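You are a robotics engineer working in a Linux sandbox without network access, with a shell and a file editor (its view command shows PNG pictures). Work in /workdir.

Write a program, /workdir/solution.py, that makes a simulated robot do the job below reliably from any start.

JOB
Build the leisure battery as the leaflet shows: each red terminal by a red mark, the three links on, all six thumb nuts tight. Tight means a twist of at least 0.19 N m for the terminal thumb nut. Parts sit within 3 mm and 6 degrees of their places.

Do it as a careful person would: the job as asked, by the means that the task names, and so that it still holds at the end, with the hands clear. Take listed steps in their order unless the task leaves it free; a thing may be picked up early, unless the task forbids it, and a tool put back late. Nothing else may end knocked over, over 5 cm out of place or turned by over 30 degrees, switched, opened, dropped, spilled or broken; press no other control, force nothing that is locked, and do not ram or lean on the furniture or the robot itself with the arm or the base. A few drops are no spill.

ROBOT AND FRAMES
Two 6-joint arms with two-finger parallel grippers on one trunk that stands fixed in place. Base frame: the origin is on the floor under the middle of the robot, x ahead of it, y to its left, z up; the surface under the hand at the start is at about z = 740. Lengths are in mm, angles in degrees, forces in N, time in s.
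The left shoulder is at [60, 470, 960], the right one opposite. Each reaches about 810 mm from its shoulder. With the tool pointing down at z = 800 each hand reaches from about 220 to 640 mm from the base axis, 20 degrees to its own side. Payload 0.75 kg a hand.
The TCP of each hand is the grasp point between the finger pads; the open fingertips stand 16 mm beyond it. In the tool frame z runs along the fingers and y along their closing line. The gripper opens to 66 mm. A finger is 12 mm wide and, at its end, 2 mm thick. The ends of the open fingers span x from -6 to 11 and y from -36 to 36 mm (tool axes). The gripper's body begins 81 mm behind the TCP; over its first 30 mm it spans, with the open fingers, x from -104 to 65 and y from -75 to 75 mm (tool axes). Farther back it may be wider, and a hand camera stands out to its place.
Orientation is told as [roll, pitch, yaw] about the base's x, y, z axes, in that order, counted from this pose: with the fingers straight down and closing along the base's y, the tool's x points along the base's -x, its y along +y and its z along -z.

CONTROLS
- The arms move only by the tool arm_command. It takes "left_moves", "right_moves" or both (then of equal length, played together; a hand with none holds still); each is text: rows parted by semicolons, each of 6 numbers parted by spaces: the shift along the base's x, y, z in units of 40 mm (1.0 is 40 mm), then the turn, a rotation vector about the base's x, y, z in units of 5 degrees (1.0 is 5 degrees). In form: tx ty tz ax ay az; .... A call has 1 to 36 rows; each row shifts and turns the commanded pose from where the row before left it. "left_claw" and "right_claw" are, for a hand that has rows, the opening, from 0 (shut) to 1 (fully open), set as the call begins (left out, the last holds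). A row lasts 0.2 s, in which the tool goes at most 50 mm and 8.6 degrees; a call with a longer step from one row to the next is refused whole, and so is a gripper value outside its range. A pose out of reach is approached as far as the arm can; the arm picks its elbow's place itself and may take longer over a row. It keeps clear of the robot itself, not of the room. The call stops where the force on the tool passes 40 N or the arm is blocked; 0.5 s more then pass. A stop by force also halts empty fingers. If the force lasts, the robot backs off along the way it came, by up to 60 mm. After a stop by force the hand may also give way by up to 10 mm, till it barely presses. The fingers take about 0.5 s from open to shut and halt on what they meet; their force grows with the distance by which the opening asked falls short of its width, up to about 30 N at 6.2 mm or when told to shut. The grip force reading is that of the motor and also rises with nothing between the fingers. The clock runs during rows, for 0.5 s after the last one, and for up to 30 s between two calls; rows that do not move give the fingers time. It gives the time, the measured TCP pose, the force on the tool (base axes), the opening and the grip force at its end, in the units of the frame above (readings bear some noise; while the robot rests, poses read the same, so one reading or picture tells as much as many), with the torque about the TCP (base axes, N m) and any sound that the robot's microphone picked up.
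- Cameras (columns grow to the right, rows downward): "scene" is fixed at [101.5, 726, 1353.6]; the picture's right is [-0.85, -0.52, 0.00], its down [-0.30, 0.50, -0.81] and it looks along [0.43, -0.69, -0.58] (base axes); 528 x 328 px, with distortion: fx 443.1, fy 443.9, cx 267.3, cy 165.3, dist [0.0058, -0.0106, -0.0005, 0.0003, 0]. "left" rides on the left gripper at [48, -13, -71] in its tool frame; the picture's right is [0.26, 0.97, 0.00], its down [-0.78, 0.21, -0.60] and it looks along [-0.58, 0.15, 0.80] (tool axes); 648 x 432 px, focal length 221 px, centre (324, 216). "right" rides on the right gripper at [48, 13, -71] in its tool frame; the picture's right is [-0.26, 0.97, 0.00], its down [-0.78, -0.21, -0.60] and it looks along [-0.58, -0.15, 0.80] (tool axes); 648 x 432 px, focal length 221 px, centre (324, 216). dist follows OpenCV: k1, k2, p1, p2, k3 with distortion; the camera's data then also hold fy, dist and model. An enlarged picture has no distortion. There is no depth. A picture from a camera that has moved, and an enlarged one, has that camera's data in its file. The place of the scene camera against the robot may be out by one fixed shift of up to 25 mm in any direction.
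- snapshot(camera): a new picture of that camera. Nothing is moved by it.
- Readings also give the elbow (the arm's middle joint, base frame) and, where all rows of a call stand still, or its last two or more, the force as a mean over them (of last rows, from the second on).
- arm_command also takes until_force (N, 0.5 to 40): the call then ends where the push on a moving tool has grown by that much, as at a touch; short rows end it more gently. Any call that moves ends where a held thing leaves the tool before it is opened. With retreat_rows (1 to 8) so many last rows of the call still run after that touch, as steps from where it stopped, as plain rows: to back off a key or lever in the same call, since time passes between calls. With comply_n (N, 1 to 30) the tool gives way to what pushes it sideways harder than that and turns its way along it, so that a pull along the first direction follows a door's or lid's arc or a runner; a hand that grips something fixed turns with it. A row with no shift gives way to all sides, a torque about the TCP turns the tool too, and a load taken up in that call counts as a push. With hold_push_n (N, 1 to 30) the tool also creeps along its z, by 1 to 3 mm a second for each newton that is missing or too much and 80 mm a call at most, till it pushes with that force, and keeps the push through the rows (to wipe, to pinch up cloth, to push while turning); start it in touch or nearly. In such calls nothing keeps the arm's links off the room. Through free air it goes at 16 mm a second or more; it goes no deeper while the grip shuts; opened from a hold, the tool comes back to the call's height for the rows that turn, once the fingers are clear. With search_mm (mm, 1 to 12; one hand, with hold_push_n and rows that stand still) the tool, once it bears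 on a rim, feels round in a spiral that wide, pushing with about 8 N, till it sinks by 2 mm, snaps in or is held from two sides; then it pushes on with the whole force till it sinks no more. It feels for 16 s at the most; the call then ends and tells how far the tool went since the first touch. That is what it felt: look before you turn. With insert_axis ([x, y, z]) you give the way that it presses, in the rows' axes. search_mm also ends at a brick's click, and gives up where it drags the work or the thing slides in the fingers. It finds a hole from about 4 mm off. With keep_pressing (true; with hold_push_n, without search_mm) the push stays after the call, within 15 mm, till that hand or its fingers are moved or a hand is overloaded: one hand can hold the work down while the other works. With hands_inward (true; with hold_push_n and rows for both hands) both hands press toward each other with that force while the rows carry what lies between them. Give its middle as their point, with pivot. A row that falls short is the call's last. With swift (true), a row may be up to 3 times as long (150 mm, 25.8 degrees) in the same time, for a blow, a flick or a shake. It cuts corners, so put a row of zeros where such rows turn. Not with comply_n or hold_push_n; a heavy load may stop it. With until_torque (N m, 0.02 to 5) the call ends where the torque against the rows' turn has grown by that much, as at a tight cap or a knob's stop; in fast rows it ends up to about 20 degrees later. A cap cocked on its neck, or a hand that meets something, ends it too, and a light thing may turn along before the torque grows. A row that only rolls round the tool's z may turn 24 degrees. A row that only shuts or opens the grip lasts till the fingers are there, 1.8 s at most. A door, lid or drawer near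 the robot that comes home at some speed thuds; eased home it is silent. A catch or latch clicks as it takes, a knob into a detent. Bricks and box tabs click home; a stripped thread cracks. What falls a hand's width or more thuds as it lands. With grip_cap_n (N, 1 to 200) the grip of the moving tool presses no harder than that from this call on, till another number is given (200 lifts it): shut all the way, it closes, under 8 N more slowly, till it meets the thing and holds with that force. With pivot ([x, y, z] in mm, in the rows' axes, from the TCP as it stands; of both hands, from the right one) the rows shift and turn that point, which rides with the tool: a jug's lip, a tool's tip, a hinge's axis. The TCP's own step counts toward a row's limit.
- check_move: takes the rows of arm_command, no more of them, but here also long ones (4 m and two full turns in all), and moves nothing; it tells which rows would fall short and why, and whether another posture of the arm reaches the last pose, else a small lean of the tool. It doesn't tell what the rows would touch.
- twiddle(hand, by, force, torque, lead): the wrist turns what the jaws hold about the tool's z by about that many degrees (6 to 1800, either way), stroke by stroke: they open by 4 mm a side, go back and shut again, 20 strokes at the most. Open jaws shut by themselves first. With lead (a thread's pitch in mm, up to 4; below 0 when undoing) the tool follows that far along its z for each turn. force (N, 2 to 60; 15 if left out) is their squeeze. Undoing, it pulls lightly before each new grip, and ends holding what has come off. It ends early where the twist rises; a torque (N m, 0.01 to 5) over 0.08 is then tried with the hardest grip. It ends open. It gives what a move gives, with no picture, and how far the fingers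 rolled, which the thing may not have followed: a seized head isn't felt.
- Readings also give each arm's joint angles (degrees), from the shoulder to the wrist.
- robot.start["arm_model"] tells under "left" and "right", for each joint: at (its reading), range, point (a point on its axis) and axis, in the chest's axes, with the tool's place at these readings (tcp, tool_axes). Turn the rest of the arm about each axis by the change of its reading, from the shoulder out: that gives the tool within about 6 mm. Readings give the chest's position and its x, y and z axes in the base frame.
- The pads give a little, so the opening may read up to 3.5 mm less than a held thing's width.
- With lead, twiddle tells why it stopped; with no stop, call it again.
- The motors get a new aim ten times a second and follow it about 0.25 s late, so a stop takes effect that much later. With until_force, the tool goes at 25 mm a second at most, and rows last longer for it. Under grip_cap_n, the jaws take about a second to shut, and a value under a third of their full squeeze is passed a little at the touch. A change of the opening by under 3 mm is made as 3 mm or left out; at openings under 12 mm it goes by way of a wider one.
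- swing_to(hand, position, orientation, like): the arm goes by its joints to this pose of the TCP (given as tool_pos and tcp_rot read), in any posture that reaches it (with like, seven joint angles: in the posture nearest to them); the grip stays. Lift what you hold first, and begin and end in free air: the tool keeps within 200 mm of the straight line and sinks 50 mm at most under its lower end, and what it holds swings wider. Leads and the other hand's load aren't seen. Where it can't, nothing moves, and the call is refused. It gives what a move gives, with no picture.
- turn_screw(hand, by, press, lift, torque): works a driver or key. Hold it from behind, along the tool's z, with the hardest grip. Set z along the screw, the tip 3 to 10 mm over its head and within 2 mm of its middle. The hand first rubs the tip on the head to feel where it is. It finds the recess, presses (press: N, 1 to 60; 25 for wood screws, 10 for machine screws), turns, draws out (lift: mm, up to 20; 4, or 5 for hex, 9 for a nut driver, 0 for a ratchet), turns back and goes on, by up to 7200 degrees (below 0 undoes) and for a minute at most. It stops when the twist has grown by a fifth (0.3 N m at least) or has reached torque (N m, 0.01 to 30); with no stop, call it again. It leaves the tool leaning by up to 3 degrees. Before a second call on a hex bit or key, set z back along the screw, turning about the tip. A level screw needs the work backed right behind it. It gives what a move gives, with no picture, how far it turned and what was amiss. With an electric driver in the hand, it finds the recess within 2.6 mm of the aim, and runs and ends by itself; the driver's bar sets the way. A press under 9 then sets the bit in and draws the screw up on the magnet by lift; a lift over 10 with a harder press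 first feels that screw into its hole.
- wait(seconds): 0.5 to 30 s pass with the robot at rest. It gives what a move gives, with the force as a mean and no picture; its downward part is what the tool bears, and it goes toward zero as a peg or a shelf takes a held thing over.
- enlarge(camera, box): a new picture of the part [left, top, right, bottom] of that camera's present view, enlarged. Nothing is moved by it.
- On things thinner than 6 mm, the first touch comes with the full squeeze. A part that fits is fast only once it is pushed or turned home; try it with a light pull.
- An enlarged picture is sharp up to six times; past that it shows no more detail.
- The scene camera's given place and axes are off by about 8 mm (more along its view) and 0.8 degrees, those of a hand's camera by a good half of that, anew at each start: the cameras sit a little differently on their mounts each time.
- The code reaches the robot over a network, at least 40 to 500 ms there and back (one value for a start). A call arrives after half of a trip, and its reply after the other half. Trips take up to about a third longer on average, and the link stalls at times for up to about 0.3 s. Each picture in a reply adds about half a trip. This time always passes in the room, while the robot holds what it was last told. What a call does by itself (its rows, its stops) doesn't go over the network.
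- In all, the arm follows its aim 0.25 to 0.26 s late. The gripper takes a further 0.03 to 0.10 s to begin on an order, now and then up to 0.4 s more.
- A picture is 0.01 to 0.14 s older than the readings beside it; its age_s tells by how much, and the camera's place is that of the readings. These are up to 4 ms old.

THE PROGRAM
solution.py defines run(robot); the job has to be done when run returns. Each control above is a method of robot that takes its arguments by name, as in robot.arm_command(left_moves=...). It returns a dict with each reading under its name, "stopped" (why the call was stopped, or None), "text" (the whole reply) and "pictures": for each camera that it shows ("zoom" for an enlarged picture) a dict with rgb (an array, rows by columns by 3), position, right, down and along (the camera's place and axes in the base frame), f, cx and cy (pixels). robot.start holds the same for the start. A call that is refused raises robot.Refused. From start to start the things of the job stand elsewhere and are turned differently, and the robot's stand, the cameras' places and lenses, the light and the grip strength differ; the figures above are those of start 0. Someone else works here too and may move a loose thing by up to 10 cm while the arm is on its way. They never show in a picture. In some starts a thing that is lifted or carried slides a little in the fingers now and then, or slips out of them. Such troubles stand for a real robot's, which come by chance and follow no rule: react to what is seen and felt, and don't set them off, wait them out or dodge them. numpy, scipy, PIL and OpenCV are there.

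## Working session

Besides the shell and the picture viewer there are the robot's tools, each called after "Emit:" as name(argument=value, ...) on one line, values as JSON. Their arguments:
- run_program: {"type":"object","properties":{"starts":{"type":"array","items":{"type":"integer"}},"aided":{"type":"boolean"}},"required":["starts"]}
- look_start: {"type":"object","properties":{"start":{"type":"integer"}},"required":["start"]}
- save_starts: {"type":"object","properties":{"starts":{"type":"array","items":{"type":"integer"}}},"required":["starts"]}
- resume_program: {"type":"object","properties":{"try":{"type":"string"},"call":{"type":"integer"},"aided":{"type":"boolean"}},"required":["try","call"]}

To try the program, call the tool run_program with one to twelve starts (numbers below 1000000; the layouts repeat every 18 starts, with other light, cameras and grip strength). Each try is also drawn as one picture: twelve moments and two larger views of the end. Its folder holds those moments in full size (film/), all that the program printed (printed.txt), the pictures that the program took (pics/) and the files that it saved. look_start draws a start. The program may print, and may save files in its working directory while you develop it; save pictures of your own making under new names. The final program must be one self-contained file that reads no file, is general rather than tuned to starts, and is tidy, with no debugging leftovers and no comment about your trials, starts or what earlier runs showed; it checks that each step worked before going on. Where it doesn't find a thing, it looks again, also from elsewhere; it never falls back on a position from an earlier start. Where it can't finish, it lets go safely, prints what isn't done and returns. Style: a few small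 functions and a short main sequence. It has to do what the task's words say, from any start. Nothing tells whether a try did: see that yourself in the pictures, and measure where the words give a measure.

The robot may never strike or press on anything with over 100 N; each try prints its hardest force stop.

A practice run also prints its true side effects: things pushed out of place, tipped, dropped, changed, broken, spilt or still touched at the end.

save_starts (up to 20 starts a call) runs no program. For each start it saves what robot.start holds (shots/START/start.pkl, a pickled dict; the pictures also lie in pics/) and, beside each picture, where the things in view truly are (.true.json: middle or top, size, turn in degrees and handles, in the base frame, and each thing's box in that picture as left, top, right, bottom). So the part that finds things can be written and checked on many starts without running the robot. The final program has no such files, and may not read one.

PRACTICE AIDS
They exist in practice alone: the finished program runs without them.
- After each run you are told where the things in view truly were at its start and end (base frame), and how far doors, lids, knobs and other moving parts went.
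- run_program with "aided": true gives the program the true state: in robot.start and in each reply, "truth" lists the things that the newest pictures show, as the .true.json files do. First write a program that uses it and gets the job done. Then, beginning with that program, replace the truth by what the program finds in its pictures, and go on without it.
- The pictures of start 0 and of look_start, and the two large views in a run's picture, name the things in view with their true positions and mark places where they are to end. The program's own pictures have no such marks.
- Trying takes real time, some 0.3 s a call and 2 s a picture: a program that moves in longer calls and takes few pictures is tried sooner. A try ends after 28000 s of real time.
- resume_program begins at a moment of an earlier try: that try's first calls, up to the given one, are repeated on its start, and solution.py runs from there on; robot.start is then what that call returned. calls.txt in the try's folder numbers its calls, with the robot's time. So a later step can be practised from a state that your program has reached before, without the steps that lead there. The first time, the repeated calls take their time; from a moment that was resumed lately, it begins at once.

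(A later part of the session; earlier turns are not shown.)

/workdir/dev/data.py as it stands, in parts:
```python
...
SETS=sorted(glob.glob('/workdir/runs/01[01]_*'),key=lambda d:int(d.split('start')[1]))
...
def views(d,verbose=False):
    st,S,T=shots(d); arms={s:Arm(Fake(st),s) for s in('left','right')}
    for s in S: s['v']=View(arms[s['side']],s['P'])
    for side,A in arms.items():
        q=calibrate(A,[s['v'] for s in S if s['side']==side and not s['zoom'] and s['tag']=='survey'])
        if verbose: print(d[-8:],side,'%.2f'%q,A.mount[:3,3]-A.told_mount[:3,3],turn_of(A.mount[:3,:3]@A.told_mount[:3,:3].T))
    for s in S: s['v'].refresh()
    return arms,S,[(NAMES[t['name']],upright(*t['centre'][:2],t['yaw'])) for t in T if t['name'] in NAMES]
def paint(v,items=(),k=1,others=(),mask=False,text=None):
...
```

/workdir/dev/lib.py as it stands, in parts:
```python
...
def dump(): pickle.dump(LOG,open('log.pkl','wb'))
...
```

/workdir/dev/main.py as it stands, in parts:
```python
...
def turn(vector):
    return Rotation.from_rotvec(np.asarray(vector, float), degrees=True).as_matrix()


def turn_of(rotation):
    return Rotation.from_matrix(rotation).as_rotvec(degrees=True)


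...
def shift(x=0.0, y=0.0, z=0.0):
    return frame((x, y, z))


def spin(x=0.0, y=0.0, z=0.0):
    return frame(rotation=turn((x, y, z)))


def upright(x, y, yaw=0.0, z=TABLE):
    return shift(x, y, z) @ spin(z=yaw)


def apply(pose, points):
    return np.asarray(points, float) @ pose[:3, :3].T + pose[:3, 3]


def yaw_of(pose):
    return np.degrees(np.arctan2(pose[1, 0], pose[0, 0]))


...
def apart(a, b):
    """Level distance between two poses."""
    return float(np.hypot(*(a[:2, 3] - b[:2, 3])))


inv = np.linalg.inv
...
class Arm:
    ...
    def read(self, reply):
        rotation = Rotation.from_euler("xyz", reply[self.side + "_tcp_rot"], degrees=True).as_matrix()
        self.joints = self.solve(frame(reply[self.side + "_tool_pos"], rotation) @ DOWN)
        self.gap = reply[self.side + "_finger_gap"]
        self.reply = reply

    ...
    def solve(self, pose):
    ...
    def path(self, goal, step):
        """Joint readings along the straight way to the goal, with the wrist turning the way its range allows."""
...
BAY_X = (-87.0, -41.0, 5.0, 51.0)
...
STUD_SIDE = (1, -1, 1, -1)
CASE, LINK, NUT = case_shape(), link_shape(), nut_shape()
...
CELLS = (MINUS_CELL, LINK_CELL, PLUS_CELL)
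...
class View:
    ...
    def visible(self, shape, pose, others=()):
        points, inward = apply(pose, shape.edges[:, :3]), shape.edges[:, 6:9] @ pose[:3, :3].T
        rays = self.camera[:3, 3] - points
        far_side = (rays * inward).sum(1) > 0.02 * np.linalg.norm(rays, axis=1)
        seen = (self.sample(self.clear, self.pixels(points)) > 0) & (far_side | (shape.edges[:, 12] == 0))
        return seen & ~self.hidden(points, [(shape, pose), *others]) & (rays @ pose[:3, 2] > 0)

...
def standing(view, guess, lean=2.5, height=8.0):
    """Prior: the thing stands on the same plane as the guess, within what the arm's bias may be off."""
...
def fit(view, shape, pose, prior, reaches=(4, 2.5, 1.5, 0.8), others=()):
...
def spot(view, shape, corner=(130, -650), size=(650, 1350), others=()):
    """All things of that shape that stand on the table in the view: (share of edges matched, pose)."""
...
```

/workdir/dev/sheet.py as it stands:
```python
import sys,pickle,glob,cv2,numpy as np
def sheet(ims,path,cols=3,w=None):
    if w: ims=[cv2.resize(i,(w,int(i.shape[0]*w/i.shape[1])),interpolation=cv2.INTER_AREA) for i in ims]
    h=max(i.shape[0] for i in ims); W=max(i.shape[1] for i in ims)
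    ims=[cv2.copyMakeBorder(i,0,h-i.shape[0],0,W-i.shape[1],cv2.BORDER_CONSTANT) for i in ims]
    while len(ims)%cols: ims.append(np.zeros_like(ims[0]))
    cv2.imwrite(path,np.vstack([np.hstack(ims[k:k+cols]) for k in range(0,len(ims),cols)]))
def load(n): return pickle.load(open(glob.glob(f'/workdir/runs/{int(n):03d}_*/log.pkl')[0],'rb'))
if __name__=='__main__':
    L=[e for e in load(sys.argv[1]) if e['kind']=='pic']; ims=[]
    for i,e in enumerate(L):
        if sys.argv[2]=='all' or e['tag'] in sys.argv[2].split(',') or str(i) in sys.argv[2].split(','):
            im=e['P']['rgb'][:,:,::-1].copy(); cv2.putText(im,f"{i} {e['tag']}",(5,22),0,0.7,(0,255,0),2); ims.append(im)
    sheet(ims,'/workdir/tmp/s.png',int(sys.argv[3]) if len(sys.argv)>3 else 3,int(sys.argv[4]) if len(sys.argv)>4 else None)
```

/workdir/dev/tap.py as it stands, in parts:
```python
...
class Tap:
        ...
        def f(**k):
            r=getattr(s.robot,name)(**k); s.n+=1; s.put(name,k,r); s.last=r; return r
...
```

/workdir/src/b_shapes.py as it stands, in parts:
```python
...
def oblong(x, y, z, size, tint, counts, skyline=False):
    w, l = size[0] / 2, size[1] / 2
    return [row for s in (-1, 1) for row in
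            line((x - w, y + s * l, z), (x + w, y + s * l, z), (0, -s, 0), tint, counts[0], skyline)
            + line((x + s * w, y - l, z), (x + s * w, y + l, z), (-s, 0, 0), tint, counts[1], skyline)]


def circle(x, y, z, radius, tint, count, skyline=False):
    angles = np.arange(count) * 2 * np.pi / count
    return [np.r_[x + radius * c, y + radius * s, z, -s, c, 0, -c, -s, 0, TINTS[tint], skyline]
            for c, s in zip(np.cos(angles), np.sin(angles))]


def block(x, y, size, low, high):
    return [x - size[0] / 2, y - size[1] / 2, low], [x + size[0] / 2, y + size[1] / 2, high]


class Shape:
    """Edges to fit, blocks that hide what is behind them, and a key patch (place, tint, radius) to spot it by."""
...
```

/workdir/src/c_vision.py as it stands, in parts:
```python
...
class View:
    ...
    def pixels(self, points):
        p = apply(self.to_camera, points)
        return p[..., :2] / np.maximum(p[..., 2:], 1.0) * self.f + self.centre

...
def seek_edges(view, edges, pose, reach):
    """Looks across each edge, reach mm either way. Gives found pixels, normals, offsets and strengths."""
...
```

View /workdir/tmp/s.png

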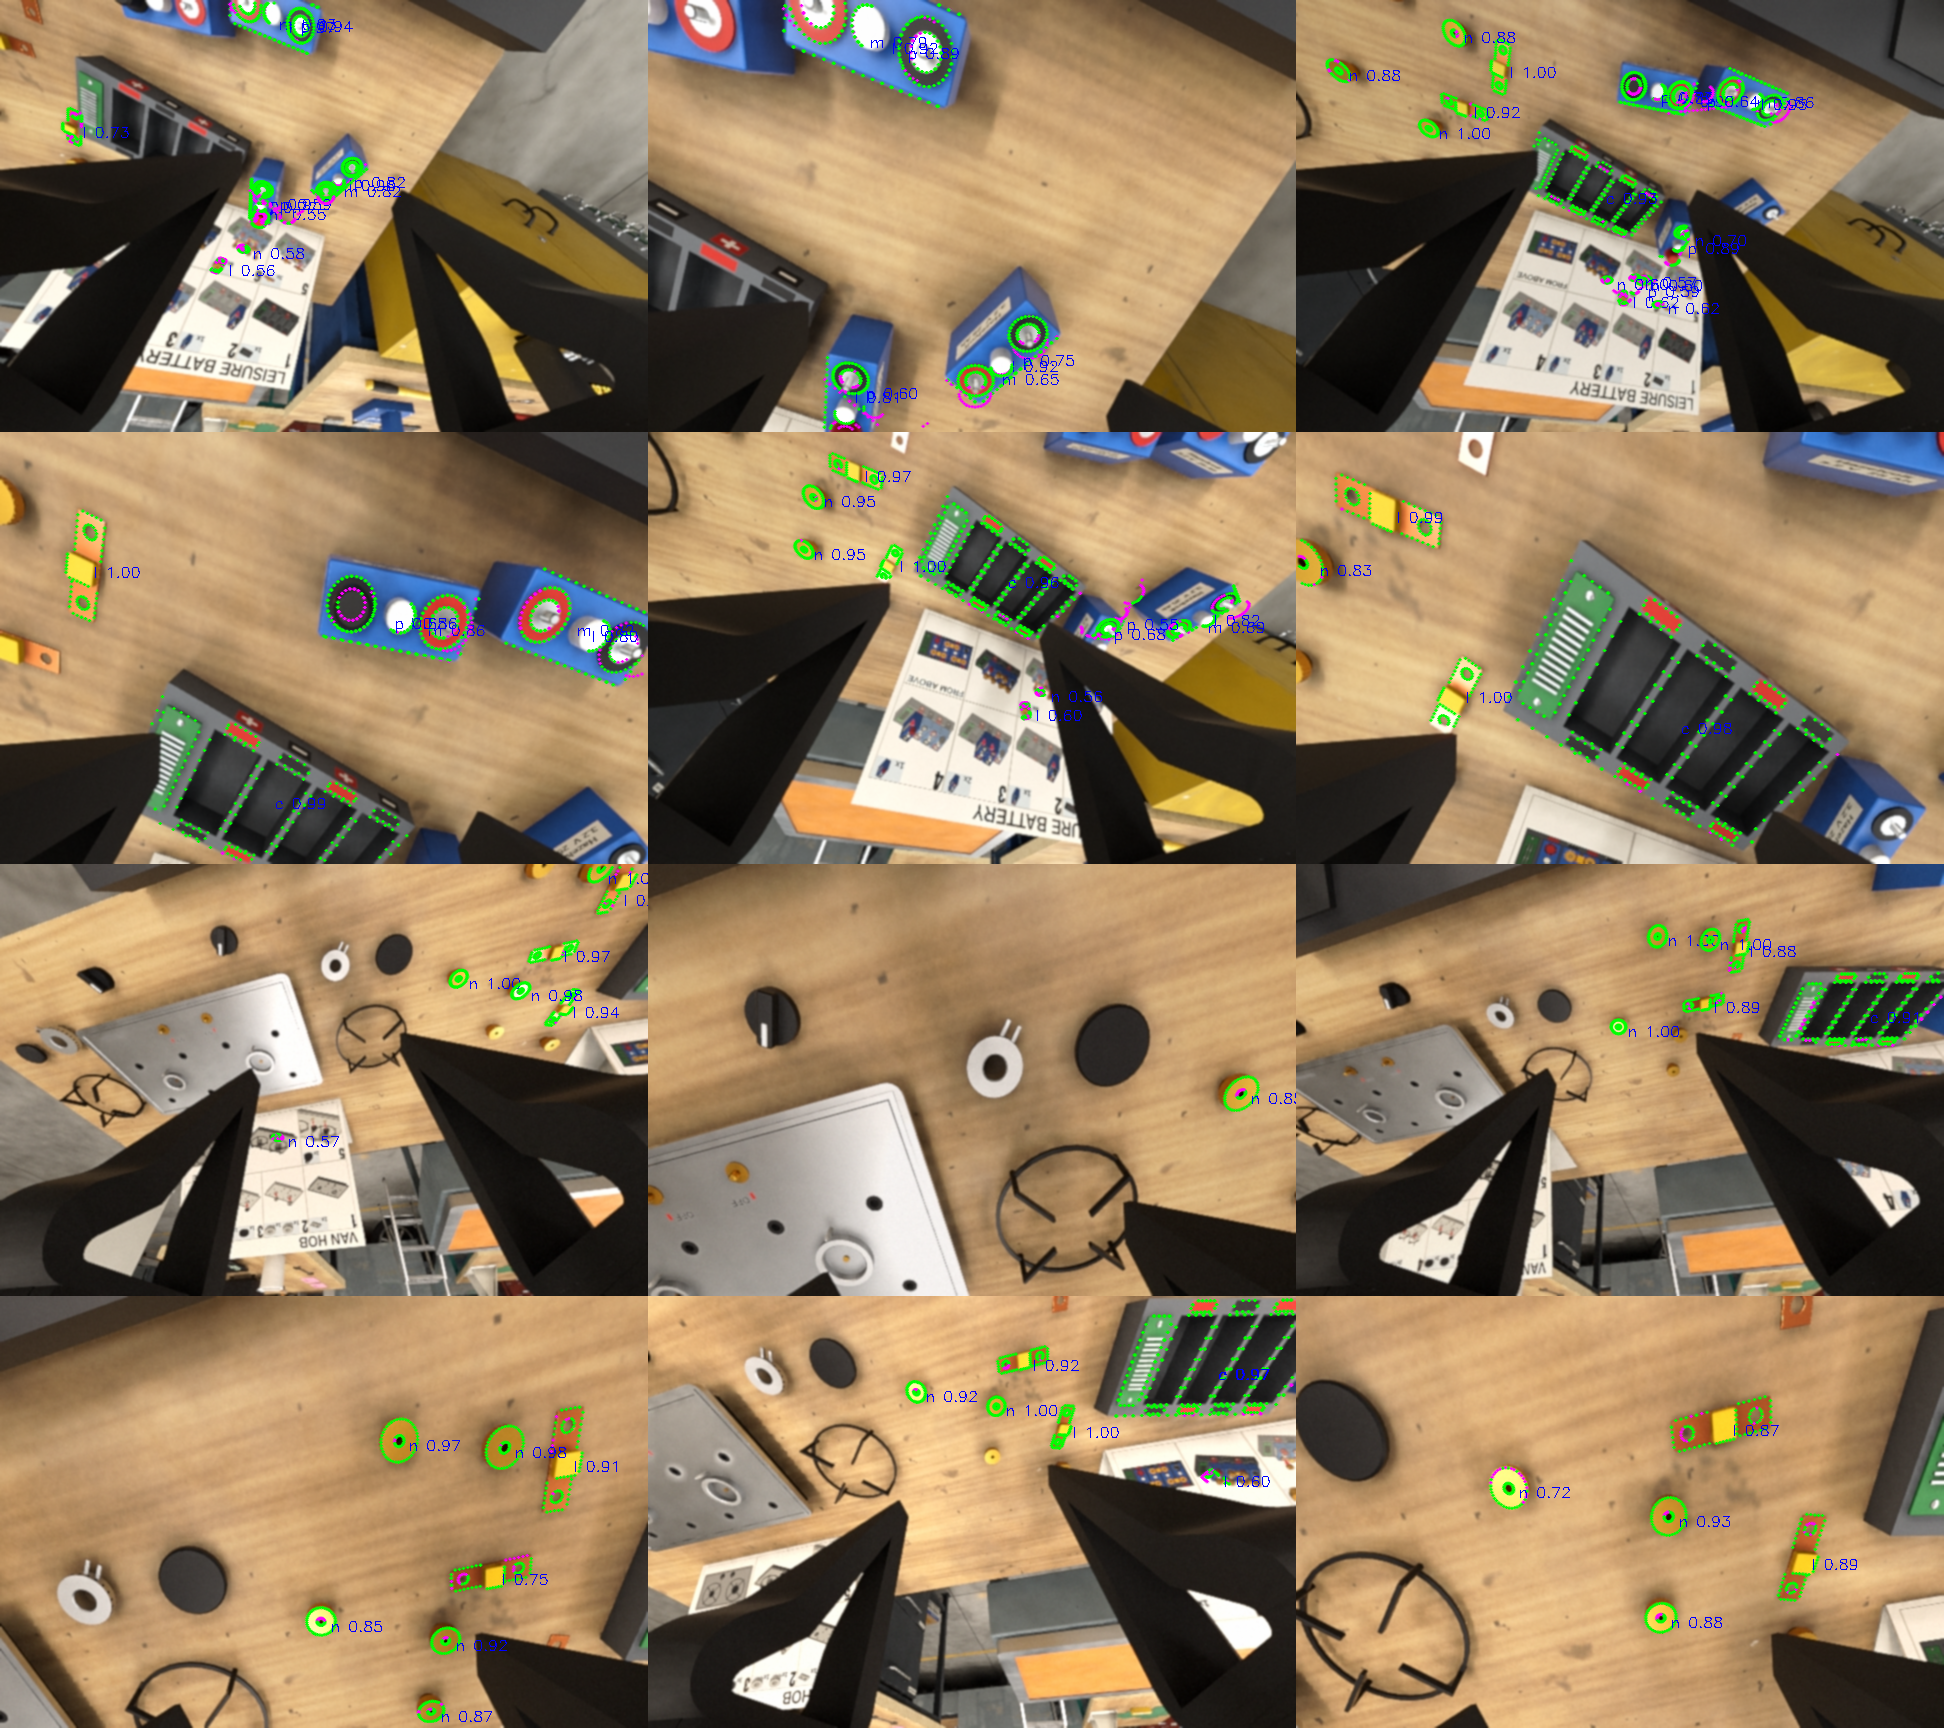

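```bash
cd /workdir; cat > tmp/an1.py <<'E'
import sys; sys.path.insert(0,'/workdir/dev')
from data import *
import main
def near_fit(v,sh,W):
    best=(0,0,None)
    for q,n,pose,sc in spot(v,sh,W[:2,3]-(130 if sh is CASE else 90),(260,260) if sh is CASE else (180,180)):
        if apart(pose,W)<45 and n>0.5*len(sh.edges) and q>best[0]: best=(q,n,pose)
    return best
out=[]
for d in SETS:
    arms,S,T=views(d)
    for i,s in enumerate(S):
        v=s['v']
        if s['zoom']: continue
        for sh,W in T:
            if sh not in (CASE,*CELLS): continue
            if v.visible(sh,W).mean()<0.4: continue
            q,n,pose=near_fit(v,sh,W)
            if q<0.85: continue
            pose=fit(v,sh,pose,standing(v,pose,30,100),(1.5,1,0.8,0.8))
            true=W@inv(pose)@v.tool
            out.append(dict(d=d,i=i,side=s['side'],shape=sh.name,q=q,n=n,joints=v.joints,true=true,dq=v.arm.solve(true)-v.joints,dist=np.linalg.norm(v.camera[:3,3]-W[:3,3]),W=W,pose=pose,tool=v.tool))
pickle.dump(out,open('/workdir/tmp/dq.pkl','wb'))
E
time python3 tmp/an1.py; python3 - <<'E'
import sys; sys.path.insert(0,'/workdir/dev')
from data import *
O=pickle.load(open('/workdir/tmp/dq.pkl','rb'))
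np.set_printoptions(precision=1,formatter={'float':lambda x:'%6.1f'%x})
for d in SETS[:4]:
  for side in('left','right'):
    print(d[-8:],side)
    for o in O:
        if o['d']==d and o['side']==side and (o['shape']=='case' or o['dist']<300):
            D=o['true']@inv(o['tool']); r=turn((0,0,-o['joints'][0]))
            print('%2d %-5s %3d'%(o['i'],o['shape'][:5],o['dist']),o['joints'],'dq',o['dq'],'rot',r@turn_of(D[:3,:3]),'tcp',r@(o['true']-o['tool'])[:3,3])
E
```

```text
0_start1 left
 2 case  453 [ -51.9    2.7   -1.9   -0.3   90.3  -51.8] dq [   0.8   -1.5    2.5   -2.9   -2.5    1.0] rot [  -2.9   -1.5   -0.1] tcp [  -2.6   -5.2   -3.4]
 6 case  376 [ -46.2   11.1   -8.7   14.8   73.2  -48.8] dq [   0.8   -1.0    2.1   -2.8   -2.4    0.6] rot [  -2.7   -1.1   -0.2] tcp [  -1.4   -3.7   -4.9]
20 case  224 [ -33.0   38.0  -25.3   -0.1   78.6   13.9] dq [   0.8   -0.6    1.8   -2.9   -2.3    0.9] rot [  -2.8   -1.1    0.7] tcp [   0.6   -2.2   -3.7]
26 case  228 [ -32.7   32.0  -15.3    1.1   72.9 -156.5] dq [   0.9   -0.7    2.1   -2.9   -2.7    1.0] rot [  -2.7   -1.4    0.8] tcp [  -0.2   -1.3   -4.1]
28 link  264 [ -42.1    3.7   19.7   -1.1   65.6   81.5] dq [   0.8   -1.7    2.0   -2.9   -2.3    0.7] rot [  -2.6   -2.1    1.4] tcp [  -2.0   -3.9    1.2]
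32 link  284 [ -37.3    3.0   17.0   -0.5   69.2  -26.7] dq [   0.5   -1.8    2.1   -2.5   -2.5    0.2] rot [  -2.3   -2.3    1.3] tcp [  -1.9   -4.9    1.4]
0_start1 right
14 case  505 [  44.5   25.2  -31.4   -0.3   96.3   44.6] dq [  -0.5   -1.5    3.2    2.2   -3.1    0.1] rot [   2.2   -1.4   -0.4] tcp [  -0.7    3.7   -4.1]
38 case  556 [  42.3    7.7   24.2    1.1   59.1  -25.9] dq [   0.1   -0.1    1.2    2.3   -2.2    0.5] rot [   1.9   -1.1   -1.7] tcp [   0.5    7.1   -4.5]
40 case  563 [  26.0   27.5   -7.3   -0.8   70.4  -79.3] dq [  -0.8   -0.8    2.2    2.2   -2.3   -0.3] rot [   2.0   -0.9   -1.3] tcp [  -3.0    0.7   -4.3]
44 case  423 [  48.3   33.5  -17.4   -0.2   74.2  -39.0] dq [  -0.3   -0.5    1.6    2.3   -2.0    0.2] rot [   2.2   -0.9   -1.2] tcp [  -0.1    4.6   -3.8]
1_start3 left
 2 case  426 [ -51.7    2.9   -1.7    0.5   90.2  -51.6] dq [  -0.5   -2.0    3.1   -0.2   -3.6   -4.0] rot [  -0.2   -2.5    3.5] tcp [  -2.1   -4.1   -3.1]
 4 case  381 [ -45.2   25.5  -31.9   -0.6   96.7  -44.9] dq [  -0.7   -1.8    3.4    0.1   -3.6   -4.2] rot [   0.0   -2.0    3.6] tcp [  -0.1   -5.5   -2.4]
 6 case  363 [ -46.0   11.5   -9.7   15.1   73.7  -49.0] dq [  -0.4   -1.4    2.3   -0.1   -2.9   -4.3] rot [  -1.3   -2.9    2.9] tcp [  -0.0   -4.7   -0.6]
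22 case  363 [ -15.9   16.1   -4.2   -0.1   78.0  137.6] dq [  -0.0   -0.9    2.1   -0.0   -2.9   -3.5] rot [  -0.1   -1.7    3.4] tcp [   0.2   -0.4   -3.7]
22 plus  298 [ -15.9   16.1   -4.2   -0.1   78.0  137.6] dq [  -1.0   -0.9    1.0    1.1   -1.3   -4.5] rot [   1.0   -1.2    3.3] tcp [  -0.3   -3.9    1.6]
30 link  255 [  -1.0    4.5   20.4   -0.5   65.0  -22.0] dq [  -0.9   -0.7    0.7    1.3   -1.3   -4.9] rot [   1.1   -1.3    3.5] tcp [   0.9   -1.6    1.2]
32 case  215 [ -36.8   30.2  -10.0    0.3   70.4  -64.1] dq [  -0.3   -0.8    1.9   -0.3   -3.0   -3.7] rot [  -0.3   -1.9    3.5] tcp [   1.3   -3.7   -2.8]
1_start3 right
12 case  554 [  51.7    2.4   -1.3    0.2   89.9   51.6] dq [   2.0   -1.1    1.5   -0.8   -2.7    1.4] rot [  -0.7   -2.3    0.6] tcp [   2.2   10.0   -0.6]
1_start5 left
 2 case  464 [ -51.2    3.2   -2.9   -0.2   91.1  -51.4] dq [  -0.8    0.6    0.4    2.1    0.6   -3.4] rot [   2.2    1.6    2.6] tcp [  -2.5    2.1   -5.7]
 8 case  417 [ -14.7   -2.5    4.1    3.7   73.8  -15.3] dq [   0.0    1.8   -1.3    1.0    1.5   -2.5] rot [   0.4    1.8    2.5] tcp [   2.6    3.4   -5.4]
22 case  229 [ -28.3   33.4  -17.6   -0.2   74.0   42.8] dq [  -0.3    1.4   -1.5    1.3    1.9   -2.8] rot [   1.3    1.7    2.1] tcp [  -0.7    1.6   -4.8]
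28 link  289 [  -5.9  -11.1   32.2   -0.0   69.6  102.3] dq [   0.2    2.1   -2.5    0.7    3.4   -2.0] rot [   0.7    3.0    2.0] tcp [   1.4    3.4    2.1]
1_start5 right
0_start6 left
 2 case  404 [ -52.5    2.1   -0.8    0.3   90.0  -52.4] dq [   1.1   -0.2    1.3   -2.8   -0.9    0.7] rot [  -2.8    0.1    0.5] tcp [  -1.7   -2.7   -4.9]
22 case  231 [ -53.3   28.4   -8.9   -0.4   70.9   42.3] dq [   1.1   -0.1    1.1   -3.0   -0.9    0.7] rot [  -2.9   -0.0    1.5] tcp [  -2.2   -0.6   -4.1]
26 case  231 [ -53.8   27.0   -6.7   -0.4   69.3   62.8] dq [   1.2   -0.1    1.2   -3.1   -1.0    0.8] rot [  -2.9    0.0    1.5] tcp [  -2.5   -0.6   -4.4]
30 case  246 [ -54.9   28.5  -12.4   -0.4   74.5   51.0] dq [   1.1   -0.2    1.1   -3.0   -0.9    0.7] rot [  -2.9    0.1    1.3] tcp [  -2.2   -0.7   -4.1]
0_start6 right
real	1m43.704s
user	1m42.947s
sys	0m0.795s
```

```bash
cd /workdir; cat > tmp/an2.py <<'E'
import sys; sys.path.insert(0,'/workdir/dev')
from data import *
out=[]
for d in SETS:
    arms,S,T=views(d)
    for i,s in enumerate(S):
        v=s['v']
        if s['tag']!='close': continue
        L=[]
        for sh,W in T:
            if v.visible(sh,W).mean()<0.5 or np.linalg.norm(v.camera[:3,3]-W[:3,3])/v.f>(1.3 if sh is CASE else 1.1): continue
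            best=(0,0,None); r=70 if sh is CASE else 40
            k=apply(W,sh.key[0])[:2]
            for q,n,pose,sc in spot(v,sh,k-r,(2*r,2*r)):
                if apart(pose,W)<30 and n>0.5*len(sh.edges) and q>best[0]: best=(q,n,pose)
            if best[0]>0.6: L.append((sh.name,best[2]))
        if L: out.append((d,i,v,L))
pickle.dump(out,open('/workdir/tmp/close.pkl','wb')); print(len(out))
E
time python3 tmp/an2.py; ls -la tmp/close.pkl
```

```text
196
-rw-r--r-- 1 agent agent 724028449 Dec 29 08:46 tmp/close.pkl
real	0m46.575s
user	0m43.717s
sys	0m3.160s
```

```bash
cd /workdir; cat > tmp/an3.py <<'E'
import sys; sys.path.insert(0,'/workdir/dev')
from data import *
from scipy.optimize import least_squares
O=pickle.load(open('/workdir/tmp/close.pkl','rb'))
P0=dict(rim=45,bz=3,bw=41.2,bl=91.2,cw=39.8,cl=89.8,cz=78.5,rz=83,rr=14,wr=8,wz=83,pr=8,pz=95,capr=12,capz=101,ll=66,lw=18,lz=3,kl=16,kw=18,kz=12.5,hr=4.2,nr=12.2,nh=3.2,nz=22,nhz=22)
def shapes(p):
    g=type('g',(),p); S={}
    e=oblong(0,0,g.rim,(228,118),"blue",(18,9),True)+oblong(95,0,g.rim+g.bz,(28,90),"green",(4,12))
    for bay,x in enumerate(BAY_X):
        red=STUD_SIDE[bay]; e+=oblong(x,0,g.rim,(g.bw,g.bl),"not light",(4,8))+oblong(x,52.5*red,g.rim,(26,9),"red",(5,2))+oblong(x,-52.5*red,g.rim,(26,9),"not light",(3,1))
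    S['case']=Shape('case',e,[block(0,0,(228,118),0,g.rim-1)])
    for name,cap in(('minus cell',-1),('link cell',0),('plus cell',1)):
        e=oblong(0,0,g.cz,(g.cw,g.cl),"blue",(7,16),True)+circle(0,0,g.pz,g.pr,"light",24,True); b=[block(0,0,(40,90),0,g.cz-1),block(0,0,(15,15),0,g.pz-1)]
        for side,tint in((1,'red'),(-1,'not white')):
            y=28*side
            if side==cap: e+=circle(0,y,g.capz,g.capr,tint,32,True); b+=[block(0,y,(23,23),0,g.capz-1)]
            else: e+=circle(0,y,g.rz,g.rr,tint,32)+circle(0,y,g.wz,g.wr,'white',20); b+=[block(0,y,(6,6),0,98)]
        S[name]=Shape(name,e,b)
    e=oblong(0,0,g.lz,(g.ll,g.lw),"any",(18,5))+oblong(0,0,g.kz,(g.kl,g.kw),"yellow",(6,6),True)+circle(-23,0,g.lz,g.hr,"any",14)+circle(23,0,g.lz,g.hr,"any",14)
    S['link']=Shape('link',e,[block(0,0,(66,18),0,g.lz-1),block(0,0,(17,20),0,g.kz-1)])
    S['nut']=Shape('nut',circle(0,0,g.nz,g.nr,"any",40)+circle(0,0,g.nhz,g.nh,"not light",20),[block(0,0,(24,24),0,19)])
    return S
fixed=('rz','nz'); keys=[k for k in P0 if k not in fixed]; par=dict(P0)
# per picture: plane pose (3) + per thing (3)
st=[]
for d,i,v,L in O:
    big=[p for n,p in L if n=='case'] or [p for n,p in L if 'cell' in n] or [L[0][1]]
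    B=big[0]; st.append([B,[(n,upright(*(inv(B)@p)[:2,3],yaw_of(inv(B)@p),0)) for n,p in L]])
for it,reach in enumerate((3,2,1.5,1,1,0.8,0.8,0.8)):
    S=shapes(par); dS=[shapes({**par,k:par[k]+0.01}) for k in keys]; H=np.zeros((len(keys),)*2); G=np.zeros(len(keys)); res={}; back=[]
    for (d,i,v,L),s in zip(O,st):
        B,things=s; Js=[];Ks=[];rs=[];ws=[]
        for t,(n,W) in enumerate(things):
            pose=B@W; m=v.visible(S[n],pose,[(S[a],B@b) for a,b in things if b is not W]); e=S[n].edges[m]
            if len(e)<10: continue
            q,nr,off,sg=seek_edges(v,e,pose,reach); f=lambda pose,X:((v.pixels(apply(pose,X))-q)*nr).sum(1); r=f(pose,e[:,:3])
            J=np.zeros((len(e),3+3*len(things)))
            for c,D in enumerate((spin(x=.01),spin(y=.01),shift(z=.01))): J[:,c]=(f(B@D@W,e[:,:3])-r)/.01
            for c,D in enumerate((shift(x=.01),shift(y=.01),spin(z=.01))): J[:,3+3*t+c]=(f(B@W@D,e[:,:3])-r)/.01
            K=np.array([(f(pose,x[n].edges[m,:3])-r)/.01 for x in dS]).T
            Js.append(J);Ks.append(K);rs.append(r);ws.append((sg>0.03)/(1+(r/max(0.4,reach*.6))**2)); res.setdefault(n,[]).append(abs(r))
        if not Js: back.append(None); continue
        J,K,r,w=map(np.concatenate,(Js,Ks,rs,ws)); A=np.linalg.inv(J.T*w@J+0.05*np.eye(J.shape[1])); JK=J.T*w@K; Jr=J.T@(w*r)
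        H+=K.T*w@K-JK.T@A@JK; G+=K.T@(w*r)-JK.T@A@Jr; back.append((A,JK,Jr))
    dp=-np.linalg.solve(H+np.eye(len(keys))*.1,G)*(it>0)
    for k,x in zip(keys,dp): par[k]+=x
    for s,b in zip(st,back):
        if b is None: continue
        x=-b[0]@(b[2]+b[1]@dp); s[0]=s[0]@spin(x[0],x[1])@shift(z=x[2]); s[1]=[(n,W@shift(*x[3+3*t:5+3*t])@spin(z=x[5+3*t])) for t,(n,W) in enumerate(s[1])]
    if it>5: print({k:round(float(x),2) for k,x in par.items()},{n:round(float(np.median(np.concatenate(r))),2) for n,r in res.items()})
print(dict(zip(keys,np.round(0.3*np.sqrt(np.diag(np.linalg.inv(H))),2).tolist())))
S=shapes(par); ims=[]
for want in('nut','link','minus cell','plus cell'):
    c=sorted([(-v.f/np.linalg.norm(v.camera[:3,3]-(s[0]@W)[:3,3]),k,t) for k,((d,i,v,L),s) in enumerate(zip(O,st)) for t,(n,W) in enumerate(s[1]) if n==want])
    for _,k,t in c[:12:3]:
        v=O[k][2]; pose=st[k][0]@st[k][1][t][1]; z=4 if want in('nut','link') else 2; im=paint(v,[(S[want],pose)],z); u=(v.pixels(apply(pose,S[want].edges[:,:3])).mean(0)*z).astype(int)
        ims.append(cv2.getRectSubPix(im,(480,400),tuple(map(float,u))))
sheet(ims,'/workdir/tmp/s.png',4)
E
time python3 tmp/an3.py
```

```text
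{'rim': 41.71, 'bz': 2.94, 'bw': 41.14, 'bl': 91.09, 'cw': 39.9, 'cl': 90.11, 'cz': 77.56, 'rz': 83.0, 'rr': 14.14, 'wr': 8.12, 'wz': 84.43, 'pr': 8.09, 'pz': 96.13, 'capr': 12.82, 'capz': 93.22, 'll': 65.49, 'lw': 17.59, 'lz': 0.55, 'kl': 15.8, 'kw': 17.69, 'kz': 9.74, 'hr': 4.15, 'nr': 12.5, 'nh': 3.15, 'nz': 22.0, 'nhz': 22.14} {'case': 0.12, 'link': 0.22, 'link cell': 0.12, 'nut': 0.14, 'plus cell': 0.31, 'minus cell': 0.15}
{'rim': 41.59, 'bz': 2.93, 'bw': 41.14, 'bl': 91.09, 'cw': 39.9, 'cl': 90.11, 'cz': 77.55, 'rz': 83.0, 'rr': 14.14, 'wr': 8.12, 'wz': 84.43, 'pr': 8.09, 'pz': 96.13, 'capr': 12.86, 'capz': 92.95, 'll': 65.49, 'lw': 17.59, 'lz': 0.58, 'kl': 15.8, 'kw': 17.69, 'kz': 9.77, 'hr': 4.15, 'nr': 12.51, 'nh': 3.15, 'nz': 22.0, 'nhz': 22.14} {'case': 0.12, 'link': 0.22, 'link cell': 0.12, 'nut': 0.14, 'plus cell': 0.25, 'minus cell': 0.14}
{'rim': 0.19, 'bz': 0.02, 'bw': 0.01, 'bl': 0.01, 'cw': 0.02, 'cl': 0.03, 'cz': 0.07, 'rr': 0.0, 'wr': 0.0, 'wz': 0.03, 'pr': 0.01, 'pz': 0.09, 'capr': 0.03, 'capz': 0.14, 'll': 0.02, 'lw': 0.01, 'lz': 0.13, 'kl': 0.03, 'kw': 0.02, 'kz': 0.13, 'hr': 0.0, 'nr': 0.01, 'nh': 0.0, 'nhz': 0.01}
real	0m9.727s
user	0m9.282s
sys	0m0.659s
```

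View /workdir/tmp/s.png

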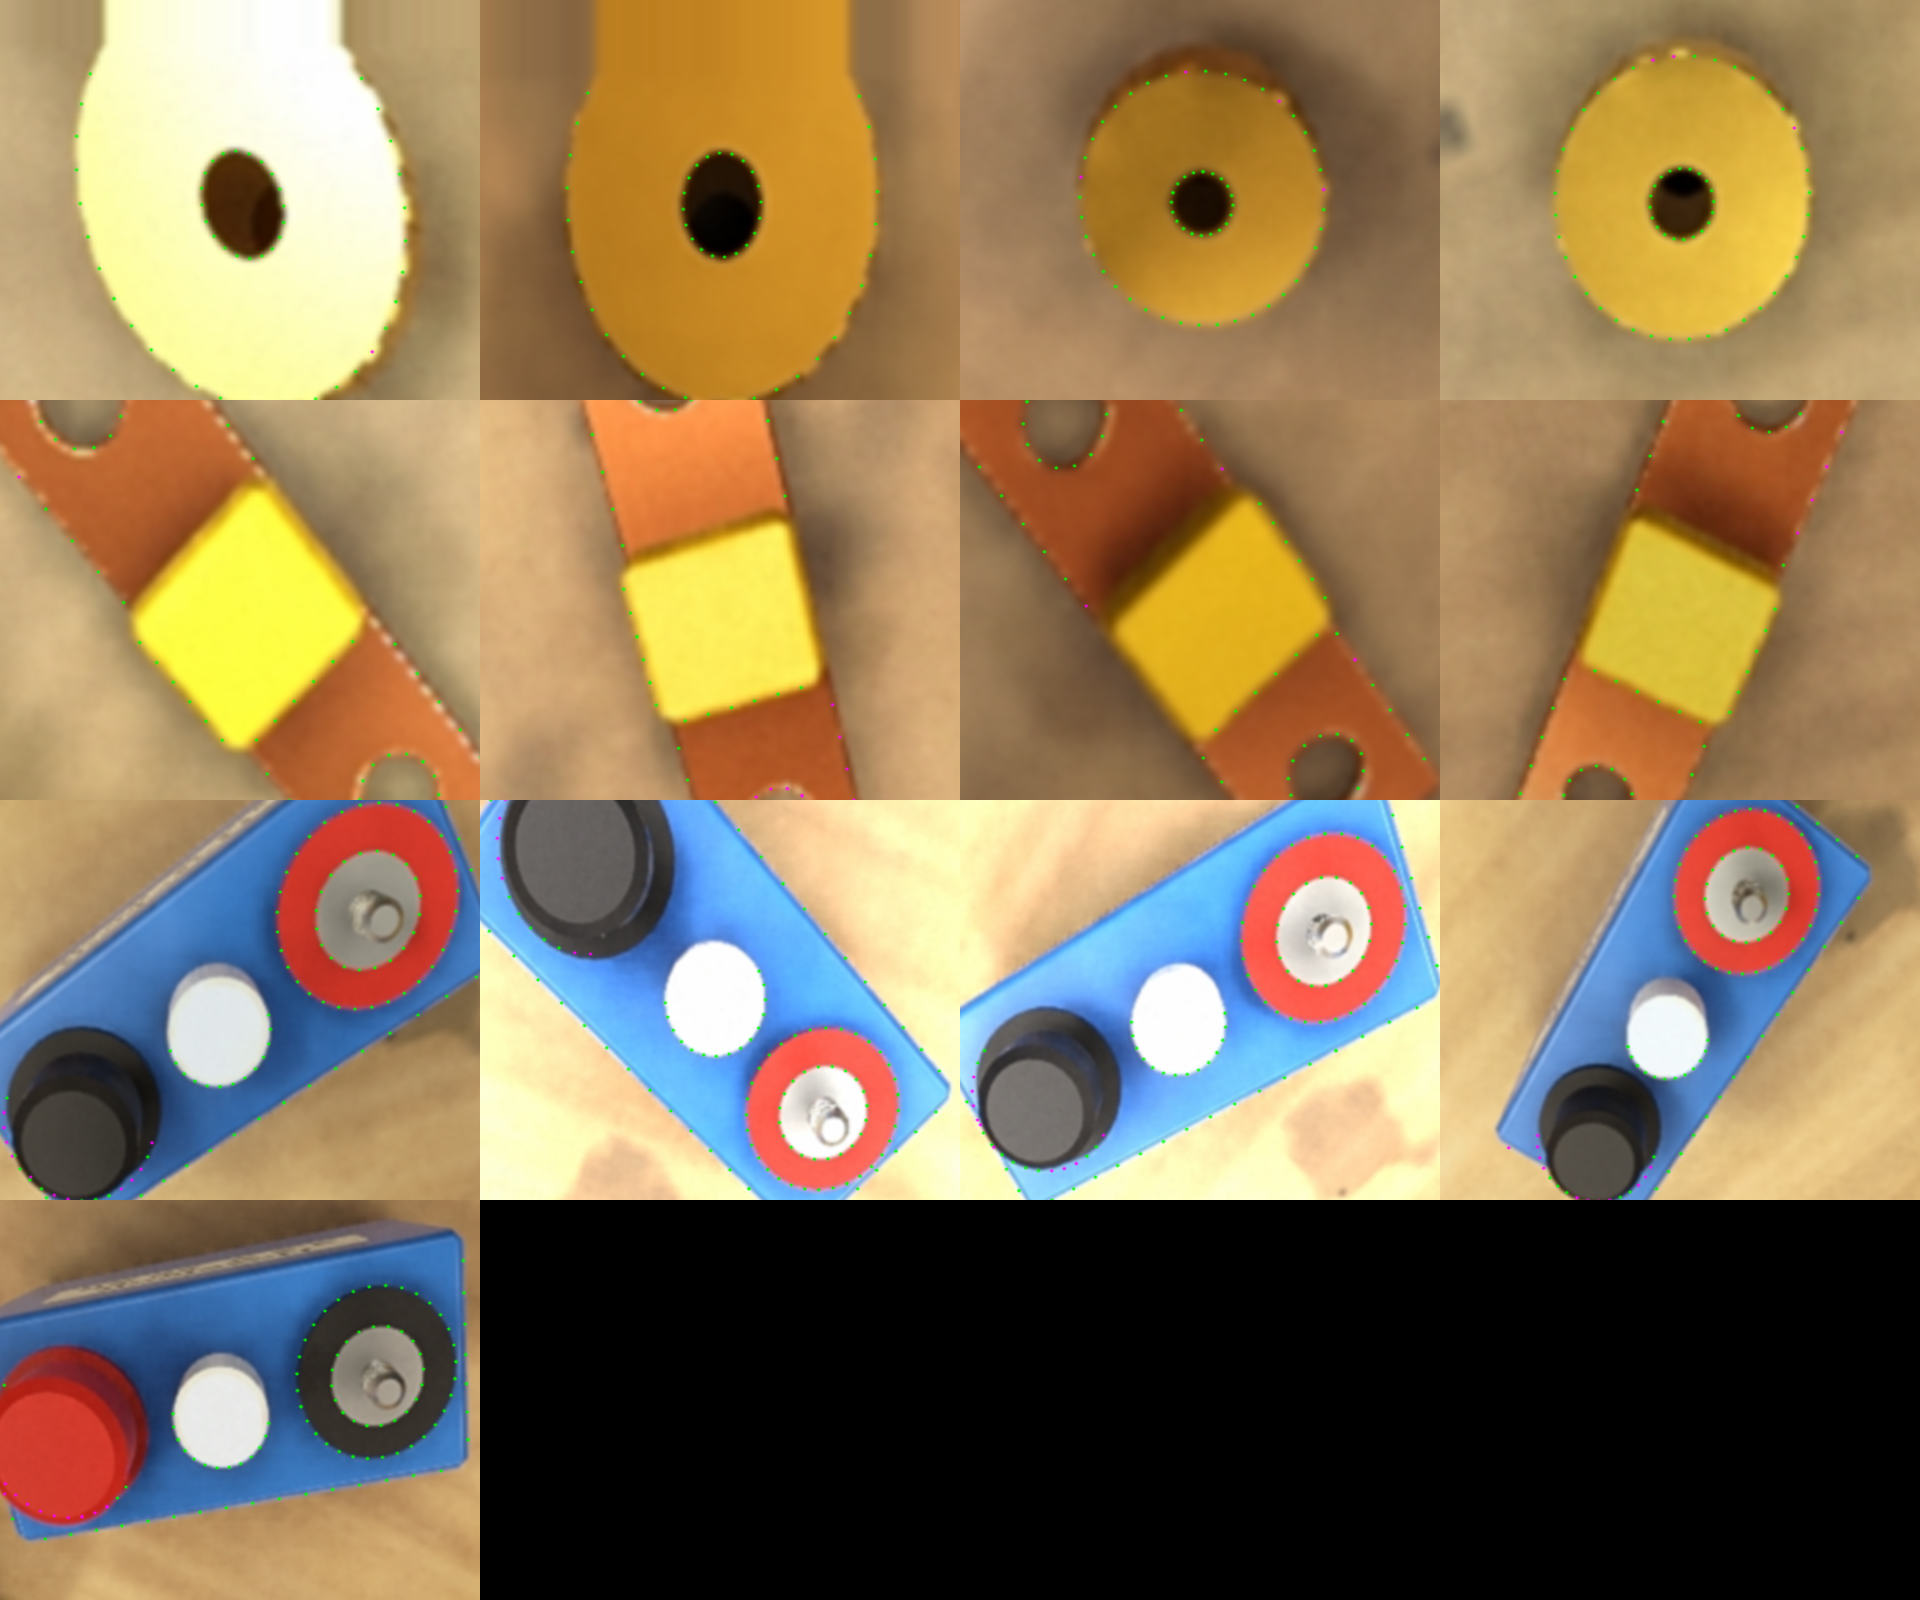

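```bash
cd /workdir; python3 - <<'E'
s=open('tmp/an3.py').read()
s=s.replace("rim=45,","rim=44,").replace("cz=78.5,rz=83","cz=79.5,rz=85").replace("wz=83","wz=86.4").replace("pz=95","pz=98").replace("capr=12,capz=101","capr=11,capz=101").replace("lz=3,","lz=2.5,").replace("kz=12.5","kz=11.8").replace("nr=12.2","nr=12.5")
s=s.replace("e+=circle(0,y,g.capz,g.capr,tint,32,True); b+=[block(0,y,(23,23),0,g.capz-1)]","e+=circle(0,y,g.capz,g.capr,tint,24,True)+circle(0,y,g.rz,g.rr,tint,32); b+=[block(0,y,(19,19),0,g.capz-1)]")
s=s.replace("fixed=('rz','nz')","fixed=('rz','nz','capz')").replace("(3,2,1.5,1,1,0.8,0.8,0.8)","(3,2,1.5,1,1,0.8,0.8,0.8,.8,.8,.8,.8)").replace("if it>5","if it>10")
open('tmp/an3.py','w').write(s)
E
python3 tmp/an3.py; rm tmp/close.pkl
```

```text
{'rim': 42.85, 'bz': 2.93, 'bw': 41.14, 'bl': 91.09, 'cw': 39.93, 'cl': 90.17, 'cz': 79.5, 'rz': 85.0, 'rr': 14.14, 'wr': 8.12, 'wz': 86.46, 'pr': 8.1, 'pz': 98.15, 'capr': 10.97, 'capz': 101.0, 'll': 65.49, 'lw': 17.59, 'lz': 2.21, 'kl': 15.79, 'kw': 17.68, 'kz': 11.43, 'hr': 4.15, 'nr': 12.61, 'nh': 3.18, 'nz': 22.0, 'nhz': 22.14} {'case': 0.12, 'link': 0.22, 'link cell': 0.12, 'nut': 0.14, 'plus cell': 0.22, 'minus cell': 0.16}
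{'rim': 0.19, 'bz': 0.02, 'bw': 0.01, 'bl': 0.01, 'cw': 0.02, 'cl': 0.03, 'cz': 0.06, 'rr': 0.0, 'wr': 0.0, 'wz': 0.03, 'pr': 0.01, 'pz': 0.09, 'capr': 0.02, 'll': 0.02, 'lw': 0.01, 'lz': 0.13, 'kl': 0.03, 'kw': 0.03, 'kz': 0.13, 'hr': 0.0, 'nr': 0.01, 'nh': 0.0, 'nhz': 0.01}
```

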